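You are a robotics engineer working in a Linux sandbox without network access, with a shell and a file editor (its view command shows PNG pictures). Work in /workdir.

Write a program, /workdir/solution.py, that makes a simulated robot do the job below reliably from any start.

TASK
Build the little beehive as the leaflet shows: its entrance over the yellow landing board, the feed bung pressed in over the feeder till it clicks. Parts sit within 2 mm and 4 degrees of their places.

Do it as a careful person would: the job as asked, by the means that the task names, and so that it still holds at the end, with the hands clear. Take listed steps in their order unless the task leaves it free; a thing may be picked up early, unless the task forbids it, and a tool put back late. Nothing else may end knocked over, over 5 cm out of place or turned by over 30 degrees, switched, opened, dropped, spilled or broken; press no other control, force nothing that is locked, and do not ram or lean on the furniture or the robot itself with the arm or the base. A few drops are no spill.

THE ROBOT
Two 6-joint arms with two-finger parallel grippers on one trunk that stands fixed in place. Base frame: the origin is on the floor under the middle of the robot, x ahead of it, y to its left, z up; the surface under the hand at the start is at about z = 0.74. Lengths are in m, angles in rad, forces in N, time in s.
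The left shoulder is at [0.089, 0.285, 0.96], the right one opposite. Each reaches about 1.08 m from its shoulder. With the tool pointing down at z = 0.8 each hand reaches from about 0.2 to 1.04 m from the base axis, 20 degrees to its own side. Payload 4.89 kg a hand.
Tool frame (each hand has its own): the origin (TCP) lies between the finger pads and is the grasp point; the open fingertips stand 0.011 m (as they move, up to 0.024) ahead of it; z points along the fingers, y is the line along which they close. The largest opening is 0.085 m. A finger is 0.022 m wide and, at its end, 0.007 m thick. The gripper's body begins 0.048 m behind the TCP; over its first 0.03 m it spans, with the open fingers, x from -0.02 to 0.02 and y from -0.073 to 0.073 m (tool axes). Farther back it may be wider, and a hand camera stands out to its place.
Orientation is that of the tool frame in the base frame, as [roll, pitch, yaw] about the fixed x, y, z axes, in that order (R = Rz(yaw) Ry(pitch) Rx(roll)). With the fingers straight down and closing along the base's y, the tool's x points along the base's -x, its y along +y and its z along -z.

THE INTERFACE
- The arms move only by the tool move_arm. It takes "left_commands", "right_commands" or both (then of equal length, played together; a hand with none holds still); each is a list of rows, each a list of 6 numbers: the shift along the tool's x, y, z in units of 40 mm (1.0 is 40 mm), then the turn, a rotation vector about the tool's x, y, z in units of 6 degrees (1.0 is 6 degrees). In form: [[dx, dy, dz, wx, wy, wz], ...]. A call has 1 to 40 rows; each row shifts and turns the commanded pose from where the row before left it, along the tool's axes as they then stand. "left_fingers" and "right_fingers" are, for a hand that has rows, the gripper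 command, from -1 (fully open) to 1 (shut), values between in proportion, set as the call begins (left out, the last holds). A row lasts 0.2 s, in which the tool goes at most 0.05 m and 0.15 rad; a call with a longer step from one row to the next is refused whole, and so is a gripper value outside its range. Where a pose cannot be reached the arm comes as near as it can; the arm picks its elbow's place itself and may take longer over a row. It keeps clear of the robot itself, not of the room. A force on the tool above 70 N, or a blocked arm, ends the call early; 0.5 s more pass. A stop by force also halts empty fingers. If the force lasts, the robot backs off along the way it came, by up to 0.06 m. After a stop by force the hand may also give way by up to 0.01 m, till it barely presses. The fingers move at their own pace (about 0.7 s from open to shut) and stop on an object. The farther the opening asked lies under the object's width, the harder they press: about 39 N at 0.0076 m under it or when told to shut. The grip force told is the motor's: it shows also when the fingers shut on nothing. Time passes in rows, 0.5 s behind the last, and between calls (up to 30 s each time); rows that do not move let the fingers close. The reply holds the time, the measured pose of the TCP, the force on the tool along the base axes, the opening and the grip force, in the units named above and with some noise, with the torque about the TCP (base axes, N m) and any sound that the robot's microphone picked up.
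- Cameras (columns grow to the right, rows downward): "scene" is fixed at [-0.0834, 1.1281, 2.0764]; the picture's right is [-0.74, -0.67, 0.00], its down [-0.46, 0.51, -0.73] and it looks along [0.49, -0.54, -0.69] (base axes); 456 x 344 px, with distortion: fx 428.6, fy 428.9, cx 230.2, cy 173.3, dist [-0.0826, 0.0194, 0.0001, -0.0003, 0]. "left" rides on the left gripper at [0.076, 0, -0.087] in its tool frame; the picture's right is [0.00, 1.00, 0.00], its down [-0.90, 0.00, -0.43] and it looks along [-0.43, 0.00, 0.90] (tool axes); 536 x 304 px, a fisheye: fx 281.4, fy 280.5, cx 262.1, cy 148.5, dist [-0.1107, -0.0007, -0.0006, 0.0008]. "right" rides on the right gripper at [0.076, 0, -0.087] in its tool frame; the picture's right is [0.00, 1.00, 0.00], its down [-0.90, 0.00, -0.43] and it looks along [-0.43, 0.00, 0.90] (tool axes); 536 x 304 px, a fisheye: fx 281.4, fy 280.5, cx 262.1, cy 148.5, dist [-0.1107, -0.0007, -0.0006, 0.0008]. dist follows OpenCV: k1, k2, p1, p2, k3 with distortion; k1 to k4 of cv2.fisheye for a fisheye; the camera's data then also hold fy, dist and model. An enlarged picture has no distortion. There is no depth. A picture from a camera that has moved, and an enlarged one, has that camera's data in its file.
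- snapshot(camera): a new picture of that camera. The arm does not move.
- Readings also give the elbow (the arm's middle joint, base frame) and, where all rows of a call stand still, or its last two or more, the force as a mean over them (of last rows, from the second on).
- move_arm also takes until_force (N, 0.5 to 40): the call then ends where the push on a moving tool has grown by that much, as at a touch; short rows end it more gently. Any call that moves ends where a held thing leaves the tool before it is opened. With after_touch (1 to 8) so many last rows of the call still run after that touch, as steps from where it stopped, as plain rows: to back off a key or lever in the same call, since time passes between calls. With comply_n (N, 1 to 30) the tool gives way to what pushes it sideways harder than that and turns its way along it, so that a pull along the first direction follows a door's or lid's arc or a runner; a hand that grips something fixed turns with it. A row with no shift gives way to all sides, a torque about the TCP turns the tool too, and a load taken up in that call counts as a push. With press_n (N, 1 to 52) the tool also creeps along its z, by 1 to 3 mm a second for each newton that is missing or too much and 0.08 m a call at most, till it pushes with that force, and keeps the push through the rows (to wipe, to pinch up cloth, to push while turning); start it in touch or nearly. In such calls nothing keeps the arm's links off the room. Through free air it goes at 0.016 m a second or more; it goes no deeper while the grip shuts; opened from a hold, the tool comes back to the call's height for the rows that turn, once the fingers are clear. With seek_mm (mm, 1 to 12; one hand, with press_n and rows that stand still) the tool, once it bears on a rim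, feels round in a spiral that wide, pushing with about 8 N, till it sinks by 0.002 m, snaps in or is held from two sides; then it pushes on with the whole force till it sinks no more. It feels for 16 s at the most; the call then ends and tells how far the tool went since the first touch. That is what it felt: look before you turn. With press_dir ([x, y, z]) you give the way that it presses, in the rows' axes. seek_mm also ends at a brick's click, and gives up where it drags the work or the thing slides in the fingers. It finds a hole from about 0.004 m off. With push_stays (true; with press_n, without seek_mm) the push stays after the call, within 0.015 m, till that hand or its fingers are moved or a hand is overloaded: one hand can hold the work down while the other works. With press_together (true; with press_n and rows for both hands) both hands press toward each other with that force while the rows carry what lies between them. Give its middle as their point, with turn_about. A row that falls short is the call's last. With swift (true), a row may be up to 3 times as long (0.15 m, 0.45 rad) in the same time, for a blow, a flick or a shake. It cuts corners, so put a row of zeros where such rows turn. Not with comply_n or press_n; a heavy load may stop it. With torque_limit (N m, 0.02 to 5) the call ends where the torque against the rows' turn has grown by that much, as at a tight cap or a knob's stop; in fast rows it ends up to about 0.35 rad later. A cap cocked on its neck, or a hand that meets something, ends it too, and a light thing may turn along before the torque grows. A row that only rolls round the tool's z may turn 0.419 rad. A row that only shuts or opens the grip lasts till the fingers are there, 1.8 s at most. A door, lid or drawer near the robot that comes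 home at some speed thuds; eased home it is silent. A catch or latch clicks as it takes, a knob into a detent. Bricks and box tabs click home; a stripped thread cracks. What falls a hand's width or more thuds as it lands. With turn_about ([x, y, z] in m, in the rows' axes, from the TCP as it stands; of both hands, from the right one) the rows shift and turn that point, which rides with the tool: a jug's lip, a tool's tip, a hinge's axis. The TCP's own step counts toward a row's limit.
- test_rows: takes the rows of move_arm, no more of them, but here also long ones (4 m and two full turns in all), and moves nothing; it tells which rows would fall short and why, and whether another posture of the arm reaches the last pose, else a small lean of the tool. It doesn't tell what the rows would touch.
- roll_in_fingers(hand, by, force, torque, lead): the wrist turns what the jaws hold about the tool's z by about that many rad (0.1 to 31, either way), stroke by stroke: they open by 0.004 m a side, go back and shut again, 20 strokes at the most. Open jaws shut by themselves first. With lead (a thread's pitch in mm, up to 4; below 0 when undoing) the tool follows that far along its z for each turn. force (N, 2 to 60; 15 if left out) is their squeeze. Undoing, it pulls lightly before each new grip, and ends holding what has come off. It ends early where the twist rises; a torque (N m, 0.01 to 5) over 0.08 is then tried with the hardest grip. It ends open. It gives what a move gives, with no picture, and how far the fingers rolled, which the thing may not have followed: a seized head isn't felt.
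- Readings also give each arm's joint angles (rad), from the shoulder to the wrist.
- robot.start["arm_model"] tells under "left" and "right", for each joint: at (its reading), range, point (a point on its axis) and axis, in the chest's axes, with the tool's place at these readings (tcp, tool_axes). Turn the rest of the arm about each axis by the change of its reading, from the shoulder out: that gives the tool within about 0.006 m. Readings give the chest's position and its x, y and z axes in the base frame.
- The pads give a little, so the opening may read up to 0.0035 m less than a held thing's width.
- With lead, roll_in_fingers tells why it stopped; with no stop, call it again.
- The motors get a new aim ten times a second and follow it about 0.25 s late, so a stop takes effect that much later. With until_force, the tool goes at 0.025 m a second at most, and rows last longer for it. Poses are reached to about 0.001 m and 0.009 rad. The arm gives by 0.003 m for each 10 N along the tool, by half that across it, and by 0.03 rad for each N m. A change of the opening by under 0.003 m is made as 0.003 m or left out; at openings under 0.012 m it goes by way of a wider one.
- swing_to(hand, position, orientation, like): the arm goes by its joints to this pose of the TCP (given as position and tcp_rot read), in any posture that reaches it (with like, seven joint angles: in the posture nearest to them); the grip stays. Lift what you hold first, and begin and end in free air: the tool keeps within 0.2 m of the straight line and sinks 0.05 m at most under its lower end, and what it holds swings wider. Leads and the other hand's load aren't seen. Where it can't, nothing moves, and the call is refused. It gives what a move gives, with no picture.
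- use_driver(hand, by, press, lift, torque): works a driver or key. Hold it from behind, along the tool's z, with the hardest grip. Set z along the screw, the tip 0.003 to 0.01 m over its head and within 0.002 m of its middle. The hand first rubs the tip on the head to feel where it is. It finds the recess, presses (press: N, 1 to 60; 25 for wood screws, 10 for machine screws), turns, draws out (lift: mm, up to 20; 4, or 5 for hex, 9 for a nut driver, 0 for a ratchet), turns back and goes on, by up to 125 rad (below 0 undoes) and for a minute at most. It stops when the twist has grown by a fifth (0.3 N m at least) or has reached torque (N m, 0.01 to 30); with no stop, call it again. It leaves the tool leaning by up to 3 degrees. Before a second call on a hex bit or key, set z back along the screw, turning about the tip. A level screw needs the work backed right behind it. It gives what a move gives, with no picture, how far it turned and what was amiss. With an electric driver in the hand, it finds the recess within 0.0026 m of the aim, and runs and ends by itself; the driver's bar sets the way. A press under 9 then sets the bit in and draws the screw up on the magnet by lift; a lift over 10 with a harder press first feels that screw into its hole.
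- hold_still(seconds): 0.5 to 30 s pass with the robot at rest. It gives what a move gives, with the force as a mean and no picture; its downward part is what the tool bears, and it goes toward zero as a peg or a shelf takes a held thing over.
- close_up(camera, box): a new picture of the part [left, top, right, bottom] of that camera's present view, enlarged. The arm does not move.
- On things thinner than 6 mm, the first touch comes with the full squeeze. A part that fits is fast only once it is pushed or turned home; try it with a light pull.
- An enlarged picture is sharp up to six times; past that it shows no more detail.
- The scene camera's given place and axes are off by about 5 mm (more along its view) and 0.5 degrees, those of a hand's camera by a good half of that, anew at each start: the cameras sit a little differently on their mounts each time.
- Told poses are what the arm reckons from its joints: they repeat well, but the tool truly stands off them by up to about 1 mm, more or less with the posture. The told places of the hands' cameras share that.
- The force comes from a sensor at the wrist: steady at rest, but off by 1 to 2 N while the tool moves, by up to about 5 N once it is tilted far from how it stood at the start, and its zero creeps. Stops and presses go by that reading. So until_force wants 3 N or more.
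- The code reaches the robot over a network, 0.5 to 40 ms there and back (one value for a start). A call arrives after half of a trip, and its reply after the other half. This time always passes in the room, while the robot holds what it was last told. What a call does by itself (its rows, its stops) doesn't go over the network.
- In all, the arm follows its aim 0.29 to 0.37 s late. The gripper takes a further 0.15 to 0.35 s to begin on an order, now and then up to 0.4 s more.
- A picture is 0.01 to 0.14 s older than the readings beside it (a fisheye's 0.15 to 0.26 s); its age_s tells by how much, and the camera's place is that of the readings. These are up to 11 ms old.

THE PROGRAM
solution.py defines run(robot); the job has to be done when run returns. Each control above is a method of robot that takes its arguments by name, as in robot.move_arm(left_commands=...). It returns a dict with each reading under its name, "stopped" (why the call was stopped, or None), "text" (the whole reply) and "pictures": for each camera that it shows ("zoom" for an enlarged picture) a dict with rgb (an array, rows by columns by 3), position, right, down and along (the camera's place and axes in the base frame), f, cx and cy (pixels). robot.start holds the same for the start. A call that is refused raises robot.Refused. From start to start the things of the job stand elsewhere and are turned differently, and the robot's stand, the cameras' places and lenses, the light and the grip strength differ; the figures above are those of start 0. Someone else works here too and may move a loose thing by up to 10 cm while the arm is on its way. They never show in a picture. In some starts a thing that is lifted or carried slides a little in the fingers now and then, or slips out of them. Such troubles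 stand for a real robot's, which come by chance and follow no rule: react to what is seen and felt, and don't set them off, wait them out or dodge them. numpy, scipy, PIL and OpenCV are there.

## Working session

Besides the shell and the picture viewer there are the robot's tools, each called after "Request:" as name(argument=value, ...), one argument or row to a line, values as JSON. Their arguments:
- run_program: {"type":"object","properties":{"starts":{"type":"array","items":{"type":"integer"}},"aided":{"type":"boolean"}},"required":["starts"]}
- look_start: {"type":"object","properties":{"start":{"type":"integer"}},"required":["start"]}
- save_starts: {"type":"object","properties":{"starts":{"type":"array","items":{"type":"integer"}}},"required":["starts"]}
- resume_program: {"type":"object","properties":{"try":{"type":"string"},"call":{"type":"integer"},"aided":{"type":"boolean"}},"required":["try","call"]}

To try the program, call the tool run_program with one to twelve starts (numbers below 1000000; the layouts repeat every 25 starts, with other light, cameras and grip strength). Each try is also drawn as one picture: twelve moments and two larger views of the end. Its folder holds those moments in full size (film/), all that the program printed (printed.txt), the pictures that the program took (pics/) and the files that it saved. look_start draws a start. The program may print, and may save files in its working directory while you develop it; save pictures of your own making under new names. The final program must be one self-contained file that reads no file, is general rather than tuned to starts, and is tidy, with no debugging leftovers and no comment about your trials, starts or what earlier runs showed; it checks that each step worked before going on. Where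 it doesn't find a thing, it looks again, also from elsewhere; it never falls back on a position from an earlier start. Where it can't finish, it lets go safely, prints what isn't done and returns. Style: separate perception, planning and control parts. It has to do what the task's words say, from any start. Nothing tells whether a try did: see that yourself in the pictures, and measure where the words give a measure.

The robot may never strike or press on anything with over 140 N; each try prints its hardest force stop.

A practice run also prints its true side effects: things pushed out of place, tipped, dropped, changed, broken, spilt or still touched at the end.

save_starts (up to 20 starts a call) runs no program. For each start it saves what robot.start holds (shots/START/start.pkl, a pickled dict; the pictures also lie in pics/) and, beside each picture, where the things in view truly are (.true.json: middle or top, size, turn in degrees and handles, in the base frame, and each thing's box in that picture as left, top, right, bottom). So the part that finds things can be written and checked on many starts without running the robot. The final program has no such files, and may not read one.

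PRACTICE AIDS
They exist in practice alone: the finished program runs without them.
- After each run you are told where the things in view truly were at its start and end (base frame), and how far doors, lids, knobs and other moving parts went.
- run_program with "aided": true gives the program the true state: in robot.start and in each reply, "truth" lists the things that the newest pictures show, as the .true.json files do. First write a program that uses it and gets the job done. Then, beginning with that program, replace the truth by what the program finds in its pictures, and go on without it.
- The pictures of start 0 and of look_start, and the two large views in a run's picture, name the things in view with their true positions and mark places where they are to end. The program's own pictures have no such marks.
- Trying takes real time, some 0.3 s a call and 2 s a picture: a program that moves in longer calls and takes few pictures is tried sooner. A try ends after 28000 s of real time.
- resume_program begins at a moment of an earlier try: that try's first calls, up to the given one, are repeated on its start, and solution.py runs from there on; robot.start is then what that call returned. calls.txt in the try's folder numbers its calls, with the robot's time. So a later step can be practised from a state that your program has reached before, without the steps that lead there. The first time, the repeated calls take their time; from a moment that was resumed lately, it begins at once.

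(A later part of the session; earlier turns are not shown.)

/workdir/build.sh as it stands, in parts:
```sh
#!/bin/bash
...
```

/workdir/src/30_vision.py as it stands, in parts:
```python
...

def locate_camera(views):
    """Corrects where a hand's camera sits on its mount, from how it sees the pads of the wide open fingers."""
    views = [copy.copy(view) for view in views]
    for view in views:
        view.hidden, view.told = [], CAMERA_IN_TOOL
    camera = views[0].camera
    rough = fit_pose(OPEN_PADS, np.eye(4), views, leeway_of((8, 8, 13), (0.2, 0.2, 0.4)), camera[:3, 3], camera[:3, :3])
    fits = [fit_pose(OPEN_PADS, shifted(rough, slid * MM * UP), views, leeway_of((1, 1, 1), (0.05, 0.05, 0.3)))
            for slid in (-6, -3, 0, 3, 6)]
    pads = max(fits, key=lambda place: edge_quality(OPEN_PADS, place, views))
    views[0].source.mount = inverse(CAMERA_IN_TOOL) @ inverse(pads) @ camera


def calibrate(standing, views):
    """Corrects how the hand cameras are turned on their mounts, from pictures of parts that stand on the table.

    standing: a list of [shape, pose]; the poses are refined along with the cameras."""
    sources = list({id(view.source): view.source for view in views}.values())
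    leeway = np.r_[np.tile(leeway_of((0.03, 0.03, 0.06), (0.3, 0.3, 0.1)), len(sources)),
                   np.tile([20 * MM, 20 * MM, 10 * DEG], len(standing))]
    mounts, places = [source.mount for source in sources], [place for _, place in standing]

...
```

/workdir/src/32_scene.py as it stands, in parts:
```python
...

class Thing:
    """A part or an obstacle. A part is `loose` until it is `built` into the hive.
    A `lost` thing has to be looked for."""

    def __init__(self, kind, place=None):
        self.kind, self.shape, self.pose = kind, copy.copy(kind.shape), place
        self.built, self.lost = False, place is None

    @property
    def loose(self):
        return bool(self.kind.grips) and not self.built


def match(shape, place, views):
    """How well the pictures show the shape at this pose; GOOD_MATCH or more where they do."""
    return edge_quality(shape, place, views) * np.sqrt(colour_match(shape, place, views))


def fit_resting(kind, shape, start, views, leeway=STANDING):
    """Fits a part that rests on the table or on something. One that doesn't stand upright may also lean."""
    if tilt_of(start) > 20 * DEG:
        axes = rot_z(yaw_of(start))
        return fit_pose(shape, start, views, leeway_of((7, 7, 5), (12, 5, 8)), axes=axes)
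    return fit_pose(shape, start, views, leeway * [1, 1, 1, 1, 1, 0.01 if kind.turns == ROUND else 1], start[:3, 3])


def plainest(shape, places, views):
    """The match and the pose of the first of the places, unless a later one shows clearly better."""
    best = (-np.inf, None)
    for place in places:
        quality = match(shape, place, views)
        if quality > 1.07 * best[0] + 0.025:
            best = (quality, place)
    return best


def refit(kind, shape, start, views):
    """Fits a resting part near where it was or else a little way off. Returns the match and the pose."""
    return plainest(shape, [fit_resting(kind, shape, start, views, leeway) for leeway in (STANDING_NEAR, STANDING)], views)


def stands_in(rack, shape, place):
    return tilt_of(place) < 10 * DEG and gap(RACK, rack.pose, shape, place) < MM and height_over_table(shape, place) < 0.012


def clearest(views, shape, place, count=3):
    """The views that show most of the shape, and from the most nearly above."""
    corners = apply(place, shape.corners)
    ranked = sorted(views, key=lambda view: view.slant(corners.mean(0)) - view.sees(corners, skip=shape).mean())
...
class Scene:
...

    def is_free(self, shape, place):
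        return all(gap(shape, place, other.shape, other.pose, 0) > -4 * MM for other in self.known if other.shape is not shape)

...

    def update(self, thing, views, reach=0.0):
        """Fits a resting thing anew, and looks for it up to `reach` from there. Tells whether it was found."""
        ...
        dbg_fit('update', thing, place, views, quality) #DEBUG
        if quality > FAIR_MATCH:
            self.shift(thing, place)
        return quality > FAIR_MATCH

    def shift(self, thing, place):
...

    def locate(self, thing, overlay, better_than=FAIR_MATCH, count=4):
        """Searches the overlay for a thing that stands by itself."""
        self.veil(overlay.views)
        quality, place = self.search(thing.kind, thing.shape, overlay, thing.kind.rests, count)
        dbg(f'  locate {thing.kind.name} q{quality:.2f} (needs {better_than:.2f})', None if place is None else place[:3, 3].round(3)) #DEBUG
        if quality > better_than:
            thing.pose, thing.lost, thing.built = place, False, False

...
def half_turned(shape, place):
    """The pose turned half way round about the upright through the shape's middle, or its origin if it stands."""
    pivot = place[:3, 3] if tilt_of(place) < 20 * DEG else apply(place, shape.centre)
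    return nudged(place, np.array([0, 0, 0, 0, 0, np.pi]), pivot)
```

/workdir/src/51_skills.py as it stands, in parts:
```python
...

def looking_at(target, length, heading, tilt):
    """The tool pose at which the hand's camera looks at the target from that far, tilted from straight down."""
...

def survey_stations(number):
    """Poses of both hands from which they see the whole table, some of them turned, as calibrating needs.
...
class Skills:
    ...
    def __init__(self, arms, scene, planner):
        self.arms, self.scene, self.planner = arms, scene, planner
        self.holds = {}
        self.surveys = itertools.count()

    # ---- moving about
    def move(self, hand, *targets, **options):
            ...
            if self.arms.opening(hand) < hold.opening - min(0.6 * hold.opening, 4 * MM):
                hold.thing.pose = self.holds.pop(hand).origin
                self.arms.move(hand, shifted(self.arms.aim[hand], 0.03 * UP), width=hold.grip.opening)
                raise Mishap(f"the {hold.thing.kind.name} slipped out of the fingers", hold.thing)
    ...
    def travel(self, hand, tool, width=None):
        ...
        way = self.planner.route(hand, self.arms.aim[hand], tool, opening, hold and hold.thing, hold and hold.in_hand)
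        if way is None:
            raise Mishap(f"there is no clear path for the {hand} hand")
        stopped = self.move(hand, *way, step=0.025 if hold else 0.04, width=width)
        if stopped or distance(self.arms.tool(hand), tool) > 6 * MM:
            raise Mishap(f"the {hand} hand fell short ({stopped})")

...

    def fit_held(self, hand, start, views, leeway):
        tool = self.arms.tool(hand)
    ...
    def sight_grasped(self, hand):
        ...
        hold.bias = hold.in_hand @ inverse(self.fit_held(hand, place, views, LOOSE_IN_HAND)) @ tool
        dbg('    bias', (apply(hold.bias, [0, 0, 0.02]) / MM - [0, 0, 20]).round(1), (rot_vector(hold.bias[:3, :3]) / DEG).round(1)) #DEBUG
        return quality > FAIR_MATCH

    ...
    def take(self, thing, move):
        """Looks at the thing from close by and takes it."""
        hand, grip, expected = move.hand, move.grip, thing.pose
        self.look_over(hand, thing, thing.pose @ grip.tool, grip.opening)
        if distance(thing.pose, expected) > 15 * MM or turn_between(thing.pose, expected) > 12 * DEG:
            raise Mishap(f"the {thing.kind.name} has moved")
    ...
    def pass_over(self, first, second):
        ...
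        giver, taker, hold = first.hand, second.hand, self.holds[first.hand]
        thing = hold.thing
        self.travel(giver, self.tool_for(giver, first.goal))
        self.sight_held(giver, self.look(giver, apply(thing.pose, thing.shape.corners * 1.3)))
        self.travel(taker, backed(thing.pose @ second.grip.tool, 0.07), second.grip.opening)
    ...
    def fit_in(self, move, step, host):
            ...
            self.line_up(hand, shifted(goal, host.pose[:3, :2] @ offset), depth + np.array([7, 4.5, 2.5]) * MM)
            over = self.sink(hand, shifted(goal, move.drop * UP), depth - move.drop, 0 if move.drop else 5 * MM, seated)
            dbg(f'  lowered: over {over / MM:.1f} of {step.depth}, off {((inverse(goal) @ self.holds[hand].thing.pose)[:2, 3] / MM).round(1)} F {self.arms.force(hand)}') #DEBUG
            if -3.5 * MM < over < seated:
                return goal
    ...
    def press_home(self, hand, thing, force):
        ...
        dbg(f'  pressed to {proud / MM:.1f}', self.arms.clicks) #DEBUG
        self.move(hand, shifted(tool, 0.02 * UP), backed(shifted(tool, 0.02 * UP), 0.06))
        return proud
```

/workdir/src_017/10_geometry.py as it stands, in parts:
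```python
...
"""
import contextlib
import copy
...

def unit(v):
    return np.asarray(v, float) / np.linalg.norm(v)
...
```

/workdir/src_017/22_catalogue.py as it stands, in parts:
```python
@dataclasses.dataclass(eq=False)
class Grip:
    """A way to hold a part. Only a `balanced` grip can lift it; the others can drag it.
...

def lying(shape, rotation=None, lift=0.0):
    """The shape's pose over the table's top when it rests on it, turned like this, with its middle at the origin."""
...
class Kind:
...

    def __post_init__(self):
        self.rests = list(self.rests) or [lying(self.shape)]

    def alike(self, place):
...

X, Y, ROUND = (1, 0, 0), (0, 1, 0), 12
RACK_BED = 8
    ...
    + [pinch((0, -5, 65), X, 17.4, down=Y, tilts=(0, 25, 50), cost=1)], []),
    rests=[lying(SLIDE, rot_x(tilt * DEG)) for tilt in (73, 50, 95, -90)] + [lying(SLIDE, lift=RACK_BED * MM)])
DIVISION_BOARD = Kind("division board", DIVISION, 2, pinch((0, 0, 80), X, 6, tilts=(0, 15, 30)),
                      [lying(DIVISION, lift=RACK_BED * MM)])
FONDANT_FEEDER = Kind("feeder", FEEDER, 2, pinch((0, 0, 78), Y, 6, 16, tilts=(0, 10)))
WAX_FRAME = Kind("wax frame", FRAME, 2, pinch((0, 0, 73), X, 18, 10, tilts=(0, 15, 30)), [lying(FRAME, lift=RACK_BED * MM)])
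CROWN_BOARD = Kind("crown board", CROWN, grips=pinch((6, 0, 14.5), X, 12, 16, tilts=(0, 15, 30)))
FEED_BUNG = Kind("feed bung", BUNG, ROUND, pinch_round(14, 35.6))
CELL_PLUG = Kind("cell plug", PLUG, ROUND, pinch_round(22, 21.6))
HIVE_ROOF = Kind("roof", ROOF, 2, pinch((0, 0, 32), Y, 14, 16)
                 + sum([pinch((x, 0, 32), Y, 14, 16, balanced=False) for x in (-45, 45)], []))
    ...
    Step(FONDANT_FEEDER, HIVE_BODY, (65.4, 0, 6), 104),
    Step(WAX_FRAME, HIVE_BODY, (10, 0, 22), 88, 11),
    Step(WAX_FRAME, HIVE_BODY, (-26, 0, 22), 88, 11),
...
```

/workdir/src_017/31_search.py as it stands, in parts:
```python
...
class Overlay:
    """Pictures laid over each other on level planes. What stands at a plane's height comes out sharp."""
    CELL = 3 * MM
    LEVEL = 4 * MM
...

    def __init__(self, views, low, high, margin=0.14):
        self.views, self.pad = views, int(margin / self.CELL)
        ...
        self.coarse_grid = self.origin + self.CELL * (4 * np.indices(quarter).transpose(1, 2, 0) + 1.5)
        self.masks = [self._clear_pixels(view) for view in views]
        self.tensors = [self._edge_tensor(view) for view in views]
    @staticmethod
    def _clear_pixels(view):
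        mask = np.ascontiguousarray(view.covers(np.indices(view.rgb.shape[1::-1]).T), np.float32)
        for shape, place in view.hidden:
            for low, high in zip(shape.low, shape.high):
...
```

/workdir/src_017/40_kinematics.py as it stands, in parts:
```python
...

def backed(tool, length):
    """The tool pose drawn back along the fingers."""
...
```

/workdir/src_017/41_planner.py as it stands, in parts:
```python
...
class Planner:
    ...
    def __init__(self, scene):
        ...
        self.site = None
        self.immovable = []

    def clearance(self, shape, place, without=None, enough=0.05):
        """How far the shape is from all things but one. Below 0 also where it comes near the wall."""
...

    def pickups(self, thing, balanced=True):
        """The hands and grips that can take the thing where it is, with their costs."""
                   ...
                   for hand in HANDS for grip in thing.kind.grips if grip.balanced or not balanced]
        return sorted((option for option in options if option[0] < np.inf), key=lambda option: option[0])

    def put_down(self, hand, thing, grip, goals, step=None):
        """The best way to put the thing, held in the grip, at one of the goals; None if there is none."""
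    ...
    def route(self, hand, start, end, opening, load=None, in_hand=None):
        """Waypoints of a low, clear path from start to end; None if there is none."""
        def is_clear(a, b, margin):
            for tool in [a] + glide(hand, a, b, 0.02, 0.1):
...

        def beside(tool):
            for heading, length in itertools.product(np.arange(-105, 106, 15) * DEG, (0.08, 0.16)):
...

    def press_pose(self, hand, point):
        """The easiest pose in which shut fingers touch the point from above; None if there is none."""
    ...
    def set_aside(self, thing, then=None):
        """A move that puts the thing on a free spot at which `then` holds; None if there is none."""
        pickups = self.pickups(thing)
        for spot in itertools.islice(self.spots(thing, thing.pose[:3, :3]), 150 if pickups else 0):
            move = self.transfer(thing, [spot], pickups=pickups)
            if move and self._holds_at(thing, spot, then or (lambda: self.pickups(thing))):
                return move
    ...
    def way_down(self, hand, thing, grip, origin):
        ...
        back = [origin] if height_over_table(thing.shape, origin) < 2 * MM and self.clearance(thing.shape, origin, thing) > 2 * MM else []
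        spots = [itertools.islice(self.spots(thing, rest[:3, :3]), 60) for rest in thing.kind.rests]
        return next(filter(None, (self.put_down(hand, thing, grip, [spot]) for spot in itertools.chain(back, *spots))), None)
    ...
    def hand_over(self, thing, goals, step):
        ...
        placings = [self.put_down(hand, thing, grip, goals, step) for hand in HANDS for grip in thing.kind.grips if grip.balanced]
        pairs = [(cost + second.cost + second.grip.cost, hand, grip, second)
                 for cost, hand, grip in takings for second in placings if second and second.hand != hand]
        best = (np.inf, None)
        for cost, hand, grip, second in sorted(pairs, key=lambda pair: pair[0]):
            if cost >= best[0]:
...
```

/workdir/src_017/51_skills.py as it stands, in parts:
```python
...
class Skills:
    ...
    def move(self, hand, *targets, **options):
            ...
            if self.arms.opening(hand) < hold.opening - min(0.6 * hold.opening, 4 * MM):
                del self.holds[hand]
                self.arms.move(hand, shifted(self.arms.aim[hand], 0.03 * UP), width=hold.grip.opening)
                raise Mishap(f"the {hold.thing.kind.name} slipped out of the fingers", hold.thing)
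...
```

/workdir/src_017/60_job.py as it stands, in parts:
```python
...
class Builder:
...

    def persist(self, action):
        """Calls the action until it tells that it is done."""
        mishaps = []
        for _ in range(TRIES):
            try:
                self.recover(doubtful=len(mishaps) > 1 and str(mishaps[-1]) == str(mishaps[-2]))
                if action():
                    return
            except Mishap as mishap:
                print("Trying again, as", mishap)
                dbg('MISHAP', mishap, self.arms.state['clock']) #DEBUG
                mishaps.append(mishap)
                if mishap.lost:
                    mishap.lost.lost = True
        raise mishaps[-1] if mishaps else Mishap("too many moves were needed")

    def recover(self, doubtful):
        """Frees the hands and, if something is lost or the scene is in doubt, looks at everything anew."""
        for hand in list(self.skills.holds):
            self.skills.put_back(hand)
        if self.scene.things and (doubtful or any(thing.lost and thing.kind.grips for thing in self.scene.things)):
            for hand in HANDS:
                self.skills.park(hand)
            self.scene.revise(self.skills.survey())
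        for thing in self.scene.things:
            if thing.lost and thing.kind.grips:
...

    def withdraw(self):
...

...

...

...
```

```bash
cd /workdir; cp -r src src_018; cat dev/ed.py; cat dev/pl.py; cd dev; cat > e1.py <<'E'
from ed import *
V='30_vision.py'
between(V,'def locate_camera(views):','def calibrate(standing','''def locate_camera(views):
    """Corrects where a hand's camera sits on its mount, from how it sees the pads of the wide open fingers.
    A fit can slide along the fingers; the right one has the end of the pads' light flanks where the picture has it."""
    views = [copy.copy(view) for view in views]
    for view in views:
        view.hidden, view.told = [], CAMERA_IN_TOOL

    def step_in_brightness(place):
        light, dark = (apply(place, MM * np.array([[(11, y, z) for y in (-48, -45.5, 45.5, 48)]])) for z in (-24.4, -28.4))
        return np.mean([(sample(view.tones, view.project(light)) - sample(view.tones, view.project(dark)))[..., 2]
                        for view in views])

    camera = views[0].camera
    rough = fit_pose(OPEN_PADS, np.eye(4), views, leeway_of((8, 8, 13), (0.2, 0.2, 0.4)), camera[:3, 3], camera[:3, :3])
    fits = [fit_pose(OPEN_PADS, shifted(rough, slid * MM * UP), views, leeway_of((1, 1, 1), (0.05, 0.05, 0.3)))
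            for slid in range(-9, 13, 3)]
    pads = max(fits, key=lambda place: edge_quality(OPEN_PADS, place, views) + 0.3 * step_in_brightness(place))
    views[0].source.mount = inverse(CAMERA_IN_TOOL) @ inverse(pads) @ camera


''')
E
python3 e1.py; cat > c35.py <<'E'
from load import *
for f in sorted(glob.glob('/workdir/runs/01[78]*/survey1.pkl')):
  run=f.split('/')[-2]
  vs,sc=getsurvey(run,1,True)
  o=[]
  for hand in HANDS:
    own=[v for v in vs if v.hand==hand]; locate_camera(own); o.append((own[0].source.mount[:3,3]/MM).round(1))
  print(run,*o,flush=True)
E
python3 c35.py
```

```text
def sub(f,a,b):
    f='/workdir/src/'+f
    s=open(f).read(); assert s.count(a)==1,(f,a,s.count(a)); open(f,'w').write(s.replace(a,b))
def between(f,a,b,new):
    """replace from the start of a up to (not including) b"""
    f='/workdir/src/'+f
    s=open(f).read(); assert s.count(a)==1,(f,a,s.count(a)); i=s.index(a); j=s.index(b,i+1) if b else len(s)
    open(f,'w').write(s[:i]+new+s[j:])
from load import *
from dims import truth_pose,PARTS
import time
KN={'hive floor':HIVE_FLOOR,'hive body':HIVE_BODY,'mesh screen':MESH_SCREEN,'fondant feeder':FONDANT_FEEDER,'wax frame':WAX_FRAME,'division board':DIVISION_BOARD,'crown board':CROWN_BOARD,'hive roof':HIVE_ROOF,'feed bung':FEED_BUNG,'cell plug':CELL_PLUG,'entrance slide':ENTRANCE_SLIDE,'bung block':BUNG_BLOCK,'frame rack':FRAME_RACK}
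def scene_of(s):
    sc=Scene()
    for t in all_truth(s):
        if t['name'] in KN:
            k=KN[t['name']]; sc.things.append(Thing(k,truth_pose(t) if k.grips else flat_pose(*t['centre'][:2],t['yaw']*DEG)))
    c=np.vstack([apply(t.pose,t.shape.corners)[:,:2] for t in sc.things]); x0=c[:,0].min()-0.0
    sc.table=cv2.convexHull(np.float32([[x0,-0.66],[x0,0.55],[1.25,0.55],[1.25,-0.66]]))
    sc.wall_y=min(c[:,1].min()-0.2,-0.55)
    r=sc.of(HIVE_ROOF)[0]
    sc.things.append(Thing(LEAFLET_STAND,flat_pose(apply(r.pose,r.shape.corners)[:,0].max()+0.025,-0.35,0)))
    return sc
def desc(m,th):
    t=th.pose@m.grip.tool
    return f"{m.hand[0]}{np.degrees(np.arccos(-t[2,2])):.0f}:{m.cost:.1f}"+(f"d{m.drop/MM:.0f}" if m.drop else '')
def do(P,th,m,tag,out,step=None):
    a=shifted(th.pose@m.grip.tool,LIFT_OFF*UP); b=shifted(m.goal@m.grip.tool,((step.depth*MM+0.018)*UP+P.site[:3,:3]@np.multiply(step.stand_off,MM)) if step else LIFT_OFF*UP)
    r=P.route(m.hand,a,b,m.grip.width,th,inverse(m.grip.tool))
    out.append(f"{tag}{th.kind.name[:3]} {desc(m,th)}{'' if r else ' NOROUTE'}"); th.pose=m.goal
def sim(s):
    sc=scene_of(s); P=Planner(sc); out=[]
    miss=[k.name for k in KN.values() if not sc.of(k)]
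    fl=sc.of(HIVE_FLOOR)[0]
    pk=P.pickups(fl)
    if not pk or pk[0][0]>2.5:
        m=P.drag(fl)
        if m: out.append(f'dragfloor {desc(m,fl)} {distance(m.goal,fl.pose)/MM:.0f}'); fl.pose=m.goal
        else: out.append('NODRAG floor')
    P.site=P.choose_site()
    if P.site is None: return out+['NOSITE']
    out.append(f"site {P.site[:2,3].round(2)} {yaw_of(P.site)/DEG:.0f}")
    for th in P.in_the_way():
        m=P.set_aside(th)
        if m: do(P,th,m,'aside ',out); out[-1]+=str(th.pose[:2,3].round(2))
        else: out.append('NOASIDE '+th.kind.name); sc.things.remove(th)
    if P.site is not fl.pose:
        m=P.transfer(fl,[P.site])
        if m: do(P,fl,m,'',out)
        else: out.append('NOFLOOR'); fl.pose=P.site
    fl.built=True
    for st in STEPS:
        c=[t for t in sc.of(st.kind) if t.loose]
        if not c: continue
        th=c[0]; goals=st.kind.alike(sc.of(st.host)[0].pose@pose(np.array(st.seat)*MM))
        m=P.transfer(th,goals,st)
        if (not m or m.cost>4) and st.kind in (HIVE_BODY,HIVE_ROOF):
            d=P.drag(th)
            if d: out.append(f'drag({m and round(m.cost,1)}) {desc(d,th)} {distance(d.goal,th.pose)/MM:.0f}'); th.pose=d.goal; m=P.transfer(th,goals,st)
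            else: out.append('NODRAG')
        if not m and st.kind is ENTRANCE_SLIDE:
            h=P.hand_over(th,goals,st)
            if h: out.append('over '+desc(h[0],th)); th.pose=h[0].goal; m=h[1]
        if not m:
            a=P.set_aside(th,lambda:P.transfer(th,goals,st))
            if a: do(P,th,a,'stage ',out); m=P.transfer(th,goals,st)
        if m: do(P,th,m,'',out,st)
        else: out.append('FAIL '+st.kind.name); th.pose=goals[0]
        th.built=True
    return out+miss
if __name__=='__main__':
    for s in map(int,sys.argv[1:]):
        t0=time.time(); o=sim(s); print(s,f'{time.time()-t0:.0f}s',*o,sep=' | ',flush=True)
017_start26 [ 0.3  1.  -2.7] [-3.1 -3.5  3.9]
017_start28 [-3.  -0.3  0.1] [-2.9 -0.4 -3.6]
017_start29 [-2.9  2.3  1.6] [-3.1  1.3 -2.3]
017_start30 [-1.4  0.9  3.9] [0.4 0.4 3.3]
018_start31 [-1.9  1.4  1.1] [-2.4  2.  -3.8]
018_start32 [-0.8  2.1 -5.8] [ 0.2  0.2 -4.4]
018_start33 [ 2.9 -0.7 -0.4] [1.6 0.2 0.8]
018_start34 [-1.3  0.3  3.8] [-1.2  1.  -1.1]
```

```bash
cd /workdir/dev; python3 - <<'E'
from load import *
import collections
c=collections.Counter()
for s in range(25):
    for t in all_truth(s):
        if t['name'] in ('entrance slide','cell plug','feed bung'): c[t['name'],t.get('tilt'),round(t['centre'][2],3)]+=1
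print(c)
E
cat > e2.py <<'E'
from ed import *
C='22_catalogue.py'
between(C,'@dataclasses.dataclass(eq=False)\nclass Kind:','    def __post_init__','''def tipped(shape, axis, angles):
    return [lying(shape, rot(np.multiply(axis, angle * DEG))) for angle in angles]


@dataclasses.dataclass(eq=False)
class Kind:
    """A kind of part. `turns` is in how many turns about its z it looks the same, `rests` are the ways it is
    laid down, `tumbles` further ways it may lie after a fall, and `mass` (kg) is given where it matters."""
    name: str
    shape: Shape
    turns: int = 1
    grips: list = ()
    rests: list = ()
    tumbles: list = ()
    mass: float = 0.0

''')
sub(C,'''        self.rests = list(self.rests) or [lying(self.shape)]
''','''        self.rests, self.tumbles = list(self.rests) or [lying(self.shape)], list(self.tumbles)
''')
sub(C,'''def lying(shape, rotation=None''','''def pinch_ends(half_length, heights, width):
    """Grips on the upright ends of a board or a frame, for when it leans on something."""
    return [grip for side, height in itertools.product((1, -1), heights)
            for grip in pinch((0, side * half_length, height), (1, 0, 0), width, 7, (30, 45, 60), (0, -side, 0), cost=3)]


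def lying(shape, rotation=None''')
sub(C,"X, Y, ROUND = (1, 0, 0), (0, 1, 0), 12","X, Y, Z, ROUND = (1, 0, 0), (0, 1, 0), (0, 0, 1), 12")
between(C,'    rests=[lying(SLIDE, rot_x','FONDANT_FEEDER =','''    rests=tipped(SLIDE, X, (73, -90)), tumbles=tipped(SLIDE, X, (0, 50, 95)))
DIVISION_BOARD = Kind("division board", DIVISION, 2, rests=[lying(DIVISION, lift=RACK_BED * MM)],
                      tumbles=tipped(DIVISION, Y, (20, 40, 60, 80)),
                      grips=pinch((0, 0, 80), X, 6, tilts=(0, 15, 30)) + pinch((0, 0, 89), X, 6, 8, (0, 15), cost=2)
                      + pinch_ends(42, (50, 80), 6))
''')
between(C,'WAX_FRAME = Kind','CROWN_BOARD =','''WAX_FRAME = Kind("wax frame", FRAME, 2, grips=sum(
    [pinch((0, 0, z), X, 18, 10, tilts=(0, 15, 30), cost=(z - 68) / 7) for z in (68, 71, 73)]
    + [pinch((-3 * side, y, 40.5), Z, 81, tilts=(0, 15), down=(-side, 0, 0), cost=3) for side in (1, -1) for y in (-33, 33)]
    + [pinch((1.6 * side, y, 28), Y, 6, tilts=(0, 15), down=(-side, 0, 0), cost=4) for side in (1, -1) for y in (-45, 45)]
    + [pinch_ends(38, (30, 50), 15)], []),
    rests=[lying(FRAME, lift=RACK_BED * MM)], tumbles=tipped(FRAME, Y, (20, 40, 70, 90)))
''')
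between(C,'FEED_BUNG =','HIVE_ROOF =','''FEED_BUNG = Kind("feed bung", BUNG, ROUND, tumbles=tipped(BUNG, X, (90,)),
                 grips=pinch_round(14, 35.6) + pinch((0, -12, -2), X, 28, tilts=(0, 15, 30), down=(0, -1, 0), cost=2))
CELL_PLUG = Kind("cell plug", PLUG, ROUND, tumbles=tipped(PLUG, X, (90, 72)),
                 grips=pinch_round(22, 21.6) + pinch((0, -7, 5), X, 13.6, tilts=(0, 15, 30), down=(0, -1, 0), cost=2))
''')
s=open('/workdir/src/'+C).read().replace(', 88, 11)',', 88, 12)'); open('/workdir/src/'+C,'w').write(s)

S='32_scene.py'
between(S,'class Thing:','    @property\n    def loose','''class Thing:
    """A part or an obstacle. A part is `loose` until it is `built` into the hive. A `lost` thing has to be
    looked for; `misses` counts how often that was so."""

    def __init__(self, kind, place=None):
        self.kind, self.shape, self.pose = kind, copy.copy(kind.shape), place
        self.built, self.lost, self.misses = False, place is None, 0

    @property
    def least_match(self):
        """The match that confirms it where it is expected. A thing that keeps getting lost just shows badly."""
        return max(FAIR_MATCH - 0.02 * self.misses, 0.08)

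''')
between(S,'def fit_resting','def plainest','''def fit_resting(kind, shape, start, views, leeway=STANDING):
    """Fits a part that rests on the table or on something. One that doesn't stand upright may also lean."""
    spin = 0.001 if kind.turns == ROUND else 1
    if tilt_of(start) > 15 * DEG:
        hinge = unit(np.cross(UP, start[:3, 2]))
        return fit_pose(shape, start, views, leeway_of((7, 7, 5), (12, 5 * spin, 8)), axes=np.c_[hinge, np.cross(UP, hinge), UP])
    return fit_pose(shape, start, views, leeway * [1, 1, 1, 1, 1, spin], start[:3, 3])


def fit_askew(kind, shape, start, views):
    """Fits a part of which it isn't known what it rests on."""
    return fit_pose(shape, start, views, leeway_of((5, 5, 6), (7, 7, 0.01 if kind.turns == ROUND else 5)), axes=start[:3, :3])


''')
between(S,'    def is_free(self','    def update(self','''    @property
    def missing(self):
        return [thing for thing in self.things if thing.lost and thing.kind.grips]

    def is_free(self, shape, place, overlap=4 * MM):
        return all(gap(shape, place, other.shape, other.pose, 0) > -overlap for other in self.known if other.shape is not shape)

    def fallen(self, shape, place):
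        """Where the shape lands if it drops straight down."""
        while height_over_table(shape, place) > MM and self.is_free(shape, shifted(place, -MM * UP), 0.8 * MM):
            place = shifted(place, -MM * UP)
        return place

    def guesses(self, kind, shape, overlay, rest, count):
        """Up to `count` scores and free poses at which the overlay shows something like the shape, lying like `rest`."""
        turns = kind.turns if tilt_of(rest) < 15 * DEG else 1
        found = overlay.candidates(shape, rest, np.arange(0, 1 if turns == ROUND else 360 / turns, 5) * DEG, 4 * count)
        return itertools.islice((entry for entry in found if self.is_free(shape, entry[1])), count)

    def search(self, kind, shape, overlay, rests, count=4):
        """How well the overlay's views show the shape at the best pose, and that pose.
        For each way to rest, up to `count` likely places are tried."""
        best = (0.0, None)
        for rest in rests:
            for _, guess in self.guesses(kind, shape, overlay, rest, count):
                best = max([best] + fits_near(kind, shape, guess, clearest(overlay.views, shape, guess)), key=first)
                if best[0] > 1.5 * GOOD_MATCH:
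                    break
        return best

    def find_fallen(self, thing, views):
        """Searches close pictures for a thing that may have landed on anything near where it last was."""
        kind, shape = thing.kind, thing.shape
        middle, straight_down = apply(thing.pose, shape.centre), self.fallen(shape, thing.pose)
        starts = [shifted(thing.pose, [x, y, 0]) for x, y in itertools.product((-0.02, 0, 0.02), repeat=2)]
        heights = {0} | {round(height_over_table(shape, self.fallen(shape, start)) / (2 * MM)) * 2 * MM
                         for start in starts if self.is_free(shape, start)}
        overlay = Overlay(self.veil(views), middle[:2] - 0.11, middle[:2] + 0.11, masked=False)
        guesses = [entry for height, rest in itertools.product(heights, kind.rests + kind.tumbles)
                   for entry in self.guesses(kind, shape, overlay, lying(shape, rest[:3, :3], height), 3)]
        guesses = [straight_down] + [guess for _, guess in sorted(guesses, key=first)[-10:]]
        fits = sorted((fit for guess in guesses for fit in fits_near(kind, shape, guess, views)), key=first, reverse=True)
        places = [place for _, place in fits if self.is_free(shape, place)][:3]
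        quality, place = plainest(shape, places[:1] + [fit_askew(kind, shape, place, views) for place in places], views)
        dbg(f'  fallen {kind.name} heights', np.round(sorted(heights), 3), [round(q, 2) for q, _ in fits[:6]]) #DEBUG
        if place is not None: dbg_fit(f'fallen h{height_over_table(shape, place) / MM:.0f} tilt {tilt_of(place) / DEG:.0f}', thing, place, views, quality) #DEBUG
        if quality > FAIR_MATCH:
            thing.pose, thing.lost = place, False

''')
sub(S,'''        if quality > FAIR_MATCH:
            self.shift(thing, place)
        return quality > FAIR_MATCH
''','''        if quality > thing.least_match:
            self.shift(thing, place)
        return quality > thing.least_match
''')
sub(S,'''def stands_in(rack''','''def fits_near(kind, shape, guess, views):
    """Matches and poses of a resting part fitted near the guess, also turned half way round if that matters."""
    starts = [guess, half_turned(shape, guess)] if kind.turns == 1 else [guess]
    places = [fit_resting(kind, shape, start, views) for start in starts if views]
    return [(match(shape, place, views), place) for place in places]


def stands_in(rack''')
sub(S,'''    def locate(self, thing, overlay, better_than=FAIR_MATCH, count=4):
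        """Searches the overlay for a thing that stands by itself."""
        self.veil(overlay.views)
        quality, place = self.search(thing.kind, thing.shape, overlay, thing.kind.rests, count)
''','''    def locate(self, thing, overlay, better_than=FAIR_MATCH, count=4):
        """Searches the overlay for a thing that stands by itself or, once it has been missed, lies anyhow."""
        self.veil(overlay.views)
        rests = thing.kind.rests + (thing.kind.tumbles if thing.misses else [])
        quality, place = self.search(thing.kind, thing.shape, overlay, rests, count)
''')
sub(S,"tilt_of(place) < 20 * DEG else apply","tilt_of(place) < 15 * DEG else apply")
sub('10_geometry.py','def unit(v):','''def first(pair):
    return pair[0]


def unit(v):''')
R='31_search.py'
sub(R,'''    """Pictures laid over each other on level planes. What stands at a plane's height comes out sharp."""''','''    """Pictures laid over each other on level planes. What stands at a plane's height comes out sharp.
    The things that the views know of are left out if it is `masked`."""''')
sub(R,"margin=0.14):","margin=0.14, masked=True):")
sub(R,"[self._clear_pixels(view) for view in views]","[self._clear_pixels(view, view.hidden if masked else view.hidden[:1]) for view in views]")
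sub(R,"def _clear_pixels(view):","def _clear_pixels(view, hidden):")
sub(R,"for shape, place in view.hidden:","for shape, place in hidden:")

P='41_planner.py'
sub(P,'''        self.immovable = []
''','''        self.immovable = []
        self.failures = collections.Counter()
''')
sub('10_geometry.py','import contextlib','import collections\nimport contextlib')
between(P,'    def pickups(self','    def put_down','''    def price(self, thing, hand, grip):
        """The cost of the grip itself, which rises once it has failed more than once."""
        return grip.cost + 1.5 * max(0, self.failures[thing, hand, grip] - 1)

    def pickups(self, thing, balanced=True):
        """The hands and grips that can take the thing where it is, with their costs."""
        rise = LIFT_OFF if balanced else 0
        options = [(self.price(thing, hand, grip) + self.access(hand, thing, thing.pose, grip, grip.opening, rise), hand, grip)
                   for hand in HANDS for grip in thing.kind.grips if grip.balanced or not balanced]
        return sorted((option for option in options if option[0] < np.inf), key=first)

''')
between(P,'        def is_clear(a, b, margin):','        def beside(tool):','''        def room(tool):
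            least = self.hand_clearance(hand, tool, opening, load)
            if load:
                least = min(least, self.clearance(load.shape, tool @ in_hand, load), height_over_table(load.shape, tool @ in_hand))
            return least

        def is_clear(a, b, margin):
            return all(strain(hand, tool) < np.inf and room(tool) >= margin for tool in [a] + glide(hand, a, b, 0.02, 0.1))

        def above(tool):
            least = min(2 * MM, room(tool))
            for rise in (0, 0.02, 0.045, 0.075, 0.11, 0.15, 0.2):
                for pull in (0, 0.02, 0.04, 0.07, 0.1):
                    top = shifted(tool, rise * UP + pull * inward(hand, tool[:3, 3]))
                    if strain(hand, top) < np.inf and (pull == 0 or min(map(room, glide(hand, tool, top, 0.015))) >= least):
                        yield rise, top
                        break

''')
sub(P,'''    def press_pose(self''','''    def lookouts(self, thing):
        """A hand, and three poses from which it looks from different sides at where a lost thing may have landed."""
        target, options = apply(self.scene.fallen(thing.shape, thing.pose), thing.shape.centre), [(np.inf, None, [])]
        length = 0.19 + thing.shape.radius + 0.02 * (thing.misses % 3)
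        for hand in HANDS:
            tools = [looking_at(target, length, (heading + 15 * thing.misses) * DEG, tilt * DEG)
                     for heading in range(0, 360, 45) for tilt in (12, 24, 36)]
            stations = [(strain(hand, tool), (tool @ CAMERA_IN_TOOL)[:3, 3], tool) for tool in tools
                        if strain(hand, tool) < np.inf and self.hand_clearance(hand, tool, WIDEST) > 0.03]
            for three in itertools.combinations(stations, 3):
                spread = min(np.linalg.norm(a[1] - b[1]) for a, b in itertools.combinations(three, 2))
                options.append((sum(cost - 25 * eye[2] for cost, eye, _ in three) - 30 * spread, hand, [s[2] for s in three]))
        return min(options, key=first)[1:]

    def press_pose(self''')
sub(P,'''        pickups = self.pickups(thing)
        for spot in itertools.islice(self.spots(thing, thing.pose[:3, :3]), 150 if pickups else 0):
''','''        pickups = self.pickups(thing)
        rest = max(thing.kind.rests, key=lambda rest: rest[2, :3] @ thing.pose[2, :3])
        for spot in itertools.islice(self.spots(thing, rest[:3, :3]), 150 if pickups else 0):
''')
sub(P,"spots = [itertools.islice(self.spots(thing, rest[:3, :3]), 60) for rest in thing.kind.rests]","spots = [itertools.islice(self.spots(thing, rest[:3, :3]), 60) for rest in thing.kind.rests + thing.kind.tumbles[::-1]]")
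sub(P,"cost + second.cost + second.grip.cost, hand","cost + second.cost + self.price(thing, second.hand, second.grip), hand")
s=open('/workdir/src/'+P).read().replace('key=lambda option: option[0]','key=first').replace('key=lambda pair: pair[0])','key=first)'); open('/workdir/src/'+P,'w').write(s)

K='51_skills.py'
s=open('/workdir/src/'+K).read(); i=s.index('def looking_at'); j=s.index('def survey_stations'); f=s[i:j]; open('/workdir/src/'+K,'w').write(s[:i]+s[j:])
sub('40_kinematics.py','def backed(tool',f+'def backed(tool')
sub(K,'''        self.holds = {}
''','''        self.holds = {}
        self.grips_used = []
''')
sub(K,"                hold.thing.pose = self.holds.pop(hand).origin\n","                del self.holds[hand]\n")
sub(K,'''        if way is None:
''','''        if way is None:
            if not hold:
                back = 0.03 * (UP + inward(hand, self.arms.aim[hand][:3, 3]))
                self.move(hand, shifted(self.arms.aim[hand], back), step=0.005, until_force=6)
''')
sub(K,'''    def fit_held(self''','''    def look_for(self, thing):
        """Looks closely around where a lost thing last was."""
        hand, stations = self.planner.lookouts(thing)
        if hand:
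            self.park(other_hand(hand))
            views = []
            for station in stations:
                self.travel(hand, station, WIDEST)
                views += self.look(hand)
            self.scene.find_fallen(thing, views)

    def fit_held(self''')
sub(K,'''(rot_vector(hold.bias[:3, :3]) / DEG).round(1)) #DEBUG
        return quality > FAIR_MATCH''','''(rot_vector(hold.bias[:3, :3]) / DEG).round(1)) #DEBUG
        return quality > thing.least_match''')
sub(K,'''        hand, grip, expected = move.hand, move.grip, thing.pose
''','''        hand, grip, expected = move.hand, move.grip, thing.pose
        self.grips_used.append((thing, hand, grip))
''')
sub(K,'''        thing = hold.thing
        self.travel(giver''','''        thing = hold.thing
        self.grips_used.append((thing, taker, second.grip))
        self.travel(giver''')
sub(K,"0 if move.drop else 5 * MM, seated)","0 if move.drop else 9 * MM, seated)")
sub(K,"if -3.5 * MM < over < seated:","if -8 * MM < over < seated:")
sub(K,"self.move(hand, shifted(tool, 0.02 * UP), backed(shifted(tool, 0.02 * UP), 0.06))","self.move(hand, shifted(tool, 0.04 * UP))")

J='60_job.py'
between(J,'    def persist(self','    def withdraw','''    def persist(self, action):
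        """Calls the action until it tells that it is done."""
        mishaps = []
        for _ in range(TRIES):
            self.skills.grips_used.clear()
            try:
                self.recover(doubtful=len(mishaps) > 1 and str(mishaps[-1]) == str(mishaps[-2]))
                if action():
                    return
            except Mishap as mishap:
                print("Trying again, as", mishap)
                dbg('MISHAP', mishap, self.arms.state['clock']) #DEBUG
                mishaps.append(mishap)
                self.planner.failures.update(self.skills.grips_used)
                if mishap.lost:
                    mishap.lost.lost = True
                    mishap.lost.misses += 1
        raise mishaps[-1] if mishaps else Mishap("too many moves were needed")

    def recover(self, doubtful):
        """Frees the hands and looks for what is lost: close by first, then, or if the scene is in doubt, everywhere."""
        for hand in list(self.skills.holds):
            self.skills.put_back(hand)
        for thing in self.scene.missing:
            if thing.loose and thing.pose is not None:
                self.skills.look_for(thing)
        if self.scene.things and (doubtful or self.scene.missing):
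            for hand in HANDS:
                self.skills.park(hand)
            self.scene.revise(self.skills.survey())
        for thing in self.scene.missing:
            raise Mishap(f"the {thing.kind.name} is not to be seen", thing)

''')
between(J,'    def do_step(self','    def build_in','''    def do_step(self, step):
        """Builds the step's part in, or makes one move that this needs. Tells whether the step is done."""
        if step not in self.placed or not self.placed[step][0].built:
            goals = step.goals(self.scene.of(step.host)[0].pose)
            thing = min((thing for thing in self.scene.of(step.kind) if thing.loose),
                        key=lambda thing: (distance(thing.pose, goals[0]) > 0.06, not self.planner.pickups(thing)))
            goal = min(goals, key=lambda goal: turn_between(goal, thing.pose))
            if distance(thing.pose, goal) < 3 * MM and turn_between(thing.pose, goal) < 3 * DEG and thing.kind is WAX_FRAME:
                thing.pose, thing.built, self.placed[step] = goal, True, (thing, None)
                return True
            moves = self.prepare(thing, goals, step)
            if not moves:
                return False
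            self.build_in(thing, step, *moves)
        return not step.clicks or self.click_home(*self.placed[step])

    def prepare(self, thing, goals, step):
        """The moves that take the thing and that put it in. None if it had to be moved to a better place first."""
        move = self.planner.transfer(thing, goals, step)
        if (not move or move.cost > EASY_MOVE) and self.pull_nearer(thing):
            return None
        moves = (move, move) if move else self.planner.hand_over(thing, goals, step)
        if not moves:
            self.shift(thing, self.planner.set_aside(thing, lambda: self.planner.transfer(thing, goals, step)))
        return moves

''')
sub(J,"        if step.covers:\n","        if step.covers and gap(thing.shape, thing.pose, host.shape, host.pose) > 5 * MM:\n")
sub(J,'''            raise Mishap(f"there is no way to move the {thing.kind.name}")''','''            raise Mishap(f"there is no way to move the {thing.kind.name}", thing)''')
E
python3 e2.py && cd .. && ./build.sh && cd dev && python3 -c "
from load import *
print({k.name:len(k.grips) for k in KINDS.values()})"
```

```text
Counter({('cell plug', 0, 0.757): 25, ('feed bung', 0, 0.753): 25, ('entrance slide', 73, 0.745): 22, ('entrance slide', 95, 0.755): 2, ('entrance slide', 50, 0.759): 1})
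{'floor': 124, 'mesh screen': 10, 'body': 168, 'entrance slide': 230, 'division board': 64, 'feeder': 6, 'wax frame': 126, 'crown board': 10, 'feed bung': 70, 'cell plug': 70, 'roof': 42, 'rack': 0, 'bung block': 0, 'leaflet': 0}
```

```bash
cd /workdir/dev; cat > e3.py <<'E'
from ed import *
sub('22_catalogue.py',"rests=tipped(SLIDE, X, (73, -90)), tumbles=tipped(SLIDE, X, (0, 50, 95)))","rests=tipped(SLIDE, X, (73, 50, 95, -90)), tumbles=[lying(SLIDE, lift=RACK_BED * MM)])")
E
python3 e3.py
cat > drops.py <<'E'

# ---- deliberate drops to exercise the recovery (dev builds only)
def _drop(sk,hand):
    hold=sk.holds[hand]; dbg('DROPPING',hold.thing.kind.name)
    sk.arms.set_fingers(hand,min(hold.opening+0.007,0.085)); sk.arms.move(hand,shifted(sk.arms.aim[hand],0.0*UP)); sk.arms.set_fingers(hand,0)
    sk.move(hand,sk.arms.aim[hand])
def _next(name,where):
    for d in DROPS:
        if d[:2]==(name,where): DROPS.remove(d); return d
_lift=Skills.lift
def _lift2(self,hand):
    _lift(self,hand); d=_next(self.holds[hand].thing.kind.name,'lift')
    if d and d[2]:
        R=self.holds[hand].thing.pose[:3,:3]
        self.move(hand,shifted(self.arms.aim[hand],(d[2]*MM-LIFT_OFF)*UP),shifted(self.arms.aim[hand],(d[2]*MM-LIFT_OFF)*UP+R@np.array([d[3],d[4],0])*MM*[1,1,0]),step=0.01); _drop(self,hand)
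Skills.lift=_lift2
_sink=Skills.sink
def _sink2(self,hand,goal,*a):
    d=_next(self.holds[hand].thing.kind.name,'seat')
    if d and d[2] is not None:
        h=self.holds[hand]; over=(h.thing.pose-goal)[2,3]
        self.move(hand,shifted(self.arms.aim[hand],goal[:3,:3]@np.array([d[3],d[4],0])*MM)); self.move(hand,shifted(self.arms.aim[hand],(d[2]*MM-over)*UP),step=0.004,until_force=5); _drop(self,hand)
    return _sink(self,hand,goal,*a)
Skills.sink=_sink2
_persist=Builder.persist
def _persist2(self,action):
    try: _persist(self,action)
    except Mishap as m:
        print('SKIPPING after',m); dbg('SKIPPING',m)
        self.withdraw(); st=action.args[0]
        for t in self.scene.missing or [t for t in self.scene.of(st.kind) if t.loose][:1]:
            t.kind=Kind('junk',t.kind.shape)
Builder.persist=_persist2
TRIES=5
E
cat > mkdrop.sh <<'E'
#!/bin/bash
cd /workdir; ./build.sh; echo "DROPS=$1" >> solution.py; cat dev/drops.py >> solution.py; python3 -c "import ast;ast.parse(open('/workdir/solution.py').read())"
E
chmod +x mkdrop.sh
cat > pl2.py <<'E'
from pl import *
# planning for fallen things, offline
for s in map(int,sys.argv[1:]):
    sc=scene_of(s); P=Planner(sc); fl=sc.of(HIVE_FLOOR)[0]
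    P.site=P.choose_site()
    for th in P.in_the_way(): sc.things.remove(th)
    fl.pose=P.site; fl.built=True; out=[]
    rng=np.random.default_rng(s)
    for st in STEPS:
        c=[t for t in sc.of(st.kind) if t.loose]
        if not c: continue
        th=c[0]; goals=st.goals(sc.of(st.host)[0].pose); p0=th.pose
        cases=[]
        if st.kind in (FEED_BUNG,CELL_PLUG):
            for k in range(3):
                while True:
                    p=flat_pose(*(p0[:2,3]+rng.normal(size=2)*0.03),rng.uniform(0,6.28))@st.kind.tumbles[0]
                    if sc.is_free(th.shape,p,0): break
                cases.append(('lie',p))
        if st.kind in (WAX_FRAME,DIVISION_BOARD) and st.seat[0]>0:
            for sg in (1,-1):
                if st.kind is WAX_FRAME:
                    q=sc.fallen(th.shape,shifted(nudged(p0,np.r_[0,0,0,p0[:3,1]*sg*np.pi/2]),0.1*UP+sg*0.01*p0[:3,0])); cases.append((f'flat{height_over_table(th.shape,q)/MM:.0f}',q))
                q=p0
                for a in range(1,50):
                    q2=nudged(shifted(p0,15*MM*UP+sg*8*MM*p0[:3,0]),np.r_[0,0,0,p0[:3,1]*sg*a*DEG])
                    if not all(gap(th.shape,q2,o.shape,o.pose)>0 for o in sc.known if o is not th and o.kind is not FRAME_RACK): cases.append((f'lean{a}',q)); break
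                    q=q2
        for tag,p in cases:
            th.pose=p; t0=time.time(); m=P.transfer(th,goals,st); r='direct '+desc(m,th) if m else None
            if not m:
                h=P.hand_over(th,goals,st)
                if h: r='over '+desc(h[0],th)+f' w{h[0].grip.width/MM:.0f}'
            if not r:
                a=P.set_aside(th,lambda:P.transfer(th,goals,st)); r='stage '+desc(a,th) if a else f'FAIL({len(P.pickups(th))})'
            out.append(f'{st.kind.name[:4]} {tag} {r} look{len(P.lookouts(th)[1])} {time.time()-t0:.0f}s')
        th.pose=p0
        if st.kind is WAX_FRAME:
            m=P.transfer(th,goals,st); out.append('frame '+(desc(m,th)+f' z{m.grip.tool[2,3]/MM:.0f}' if m else 'none'))
        th.pose=goals[0]; th.built=True
    print(s,*out,sep=' | ',flush=True)
E
(timeout 500 python3 pl2.py 0 3 > /tmp/o1 2>&1 &  timeout 500 python3 pl2.py 7 12 > /tmp/o2 2>&1; wait); cat /tmp/o1 /tmp/o2
```

```text
0 | divi lean34 over r65:5.3 w6 look3 3s | divi lean22 direct l21:1.5 look3 0s | wax  flat89 over l0:7.1 w81 look3 13s | wax  lean18 over l73:8.2 w6 look3 12s | wax  flat20 over l0:7.7 w6 look3 20s | frame l0:2.5d8 z92 | frame l0:1.4 z92 | frame l0:3.4d12 z95 | feed lie over r0:4.4 w28 look3 22s | feed lie over r0:4.4 w28 look3 22s | feed lie over r0:4.4 w28 look3 19s | cell lie over r0:4.4 w14 look3 32s | cell lie over r0:4.4 w14 look3 27s | cell lie over r0:4.4 w14 look3 34s
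3 | divi lean22 direct l21:2.2 look3 0s | wax  flat89 over l0:7.2 w81 look3 14s | wax  lean18 over l73:8.5 w6 look3 17s | wax  flat20 over l0:7.7 w6 look3 24s | frame l0:2.8d8 z92 | frame l0:1.7 z92 | frame l0:3.7d12 z95 | feed lie over r0:4.8 w28 look3 12s | feed lie over r0:5.0 w28 look3 11s | feed lie direct r60:4.1 look3 0s | cell lie over r0:4.4 w14 look3 19s | cell lie over r0:4.4 w14 look3 23s | cell lie over r0:4.4 w14 look3 30s
7 | divi lean21 direct l20:1.5 look3 1s | wax  flat89 over l0:7.2 w81 look3 18s | wax  lean18 over l58:8.8 w6 look3 14s | wax  flat20 over l0:7.7 w6 look3 25s | frame l0:2.8d8 z92 | frame l0:1.7 z92 | frame l0:3.7d12 z95 | feed lie over r0:4.4 w28 look3 17s | feed lie FAIL(0) look3 13s | feed lie over r0:4.4 w28 look3 15s | cell lie over r0:4.4 w14 look3 22s | cell lie over r0:4.4 w14 look3 25s | cell lie over r0:4.4 w14 look3 21s
/workdir/dev/pl.py:18: RuntimeWarning: invalid value encountered in arccos
  return f"{m.hand[0]}{np.degrees(np.arccos(-t[2,2])):.0f}:{m.cost:.1f}"+(f"d{m.drop/MM:.0f}" if m.drop else '')
12 | divi lean40 FAIL(0) look3 2s | divi lean22 direct l21:1.5 look3 0s | wax  flat89 over lnan:7.1 w81 look3 11s | wax  lean18 over l58:8.5 w6 look3 11s | wax  flat20 over lnan:7.7 w6 look3 19s | frame l0:2.5d8 z92 | frame l0:1.4 z92 | frame l0:3.4d12 z95 | feed lie FAIL(0) look3 14s | feed lie over r0:5.6 w28 look3 20s | feed lie over r0:4.4 w28 look3 17s | cell lie over r0:4.4 w14 look3 20s | cell lie over r0:4.5 w14 look3 18s | cell lie over r0:4.4 w14 look3 31s
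```

```bash
cd /workdir/dev; cat > e4.py <<'E'
from ed import *
C='22_catalogue.py'
between(C,'FEED_BUNG =','HIVE_ROOF =','''FEED_BUNG = Kind("feed bung", BUNG, ROUND, tumbles=tipped(BUNG, X, (90,)),
                 grips=pinch_round(14, 35.6) + pinch_lying(-2, 28, 12) + pinch_lying(19, 35.6, 12))
CELL_PLUG = Kind("cell plug", PLUG, ROUND, tumbles=tipped(PLUG, X, (72, 90)),
                 grips=pinch_round(22, 21.6) + pinch_lying(5, 13.6, 7) + pinch_lying(28, 21.6, 7))
''')
sub(C,'def pinch_ends(','''def pinch_lying(height, width, past_middle):
    """Grips on a round part that lies on its side."""
    return pinch((0, -past_middle, height), (1, 0, 0), width, tilts=(0, 15, 30), down=(0, -1, 0), cost=2)


def pinch_ends(''')
sub('41_planner.py',"rest = max(thing.kind.rests, key","rest = max(thing.kind.rests + thing.kind.tumbles[-1:], key")
sub('60_job.py',"""            self.shift(thing, self.planner.set_aside(thing, lambda: self.planner.transfer(thing, goals, step)))
""","""            self.shift(thing, self.planner.set_aside(thing, lambda: self.planner.transfer(thing, goals, step))
                       or self.planner.set_aside(thing))
""")
E
python3 e4.py; ./mkdrop.sh "[('mesh screen','seat',12,5,4),('body','seat',12,4,3),('entrance slide','lift',40,0,0),('division board','lift',45,-8,0),('feeder','lift',45,0,0),('wax frame','lift',45,9,0),('wax frame','seat',None,0,0),('wax frame','seat',100,7,0),('crown board','seat',15,5,5),('feed bung','lift',50,0,0),('feed bung','seat',25,-15,10),('cell plug','lift',40,0,0),('roof','seat',30,10,8)]"
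```

```text
(no output)
```

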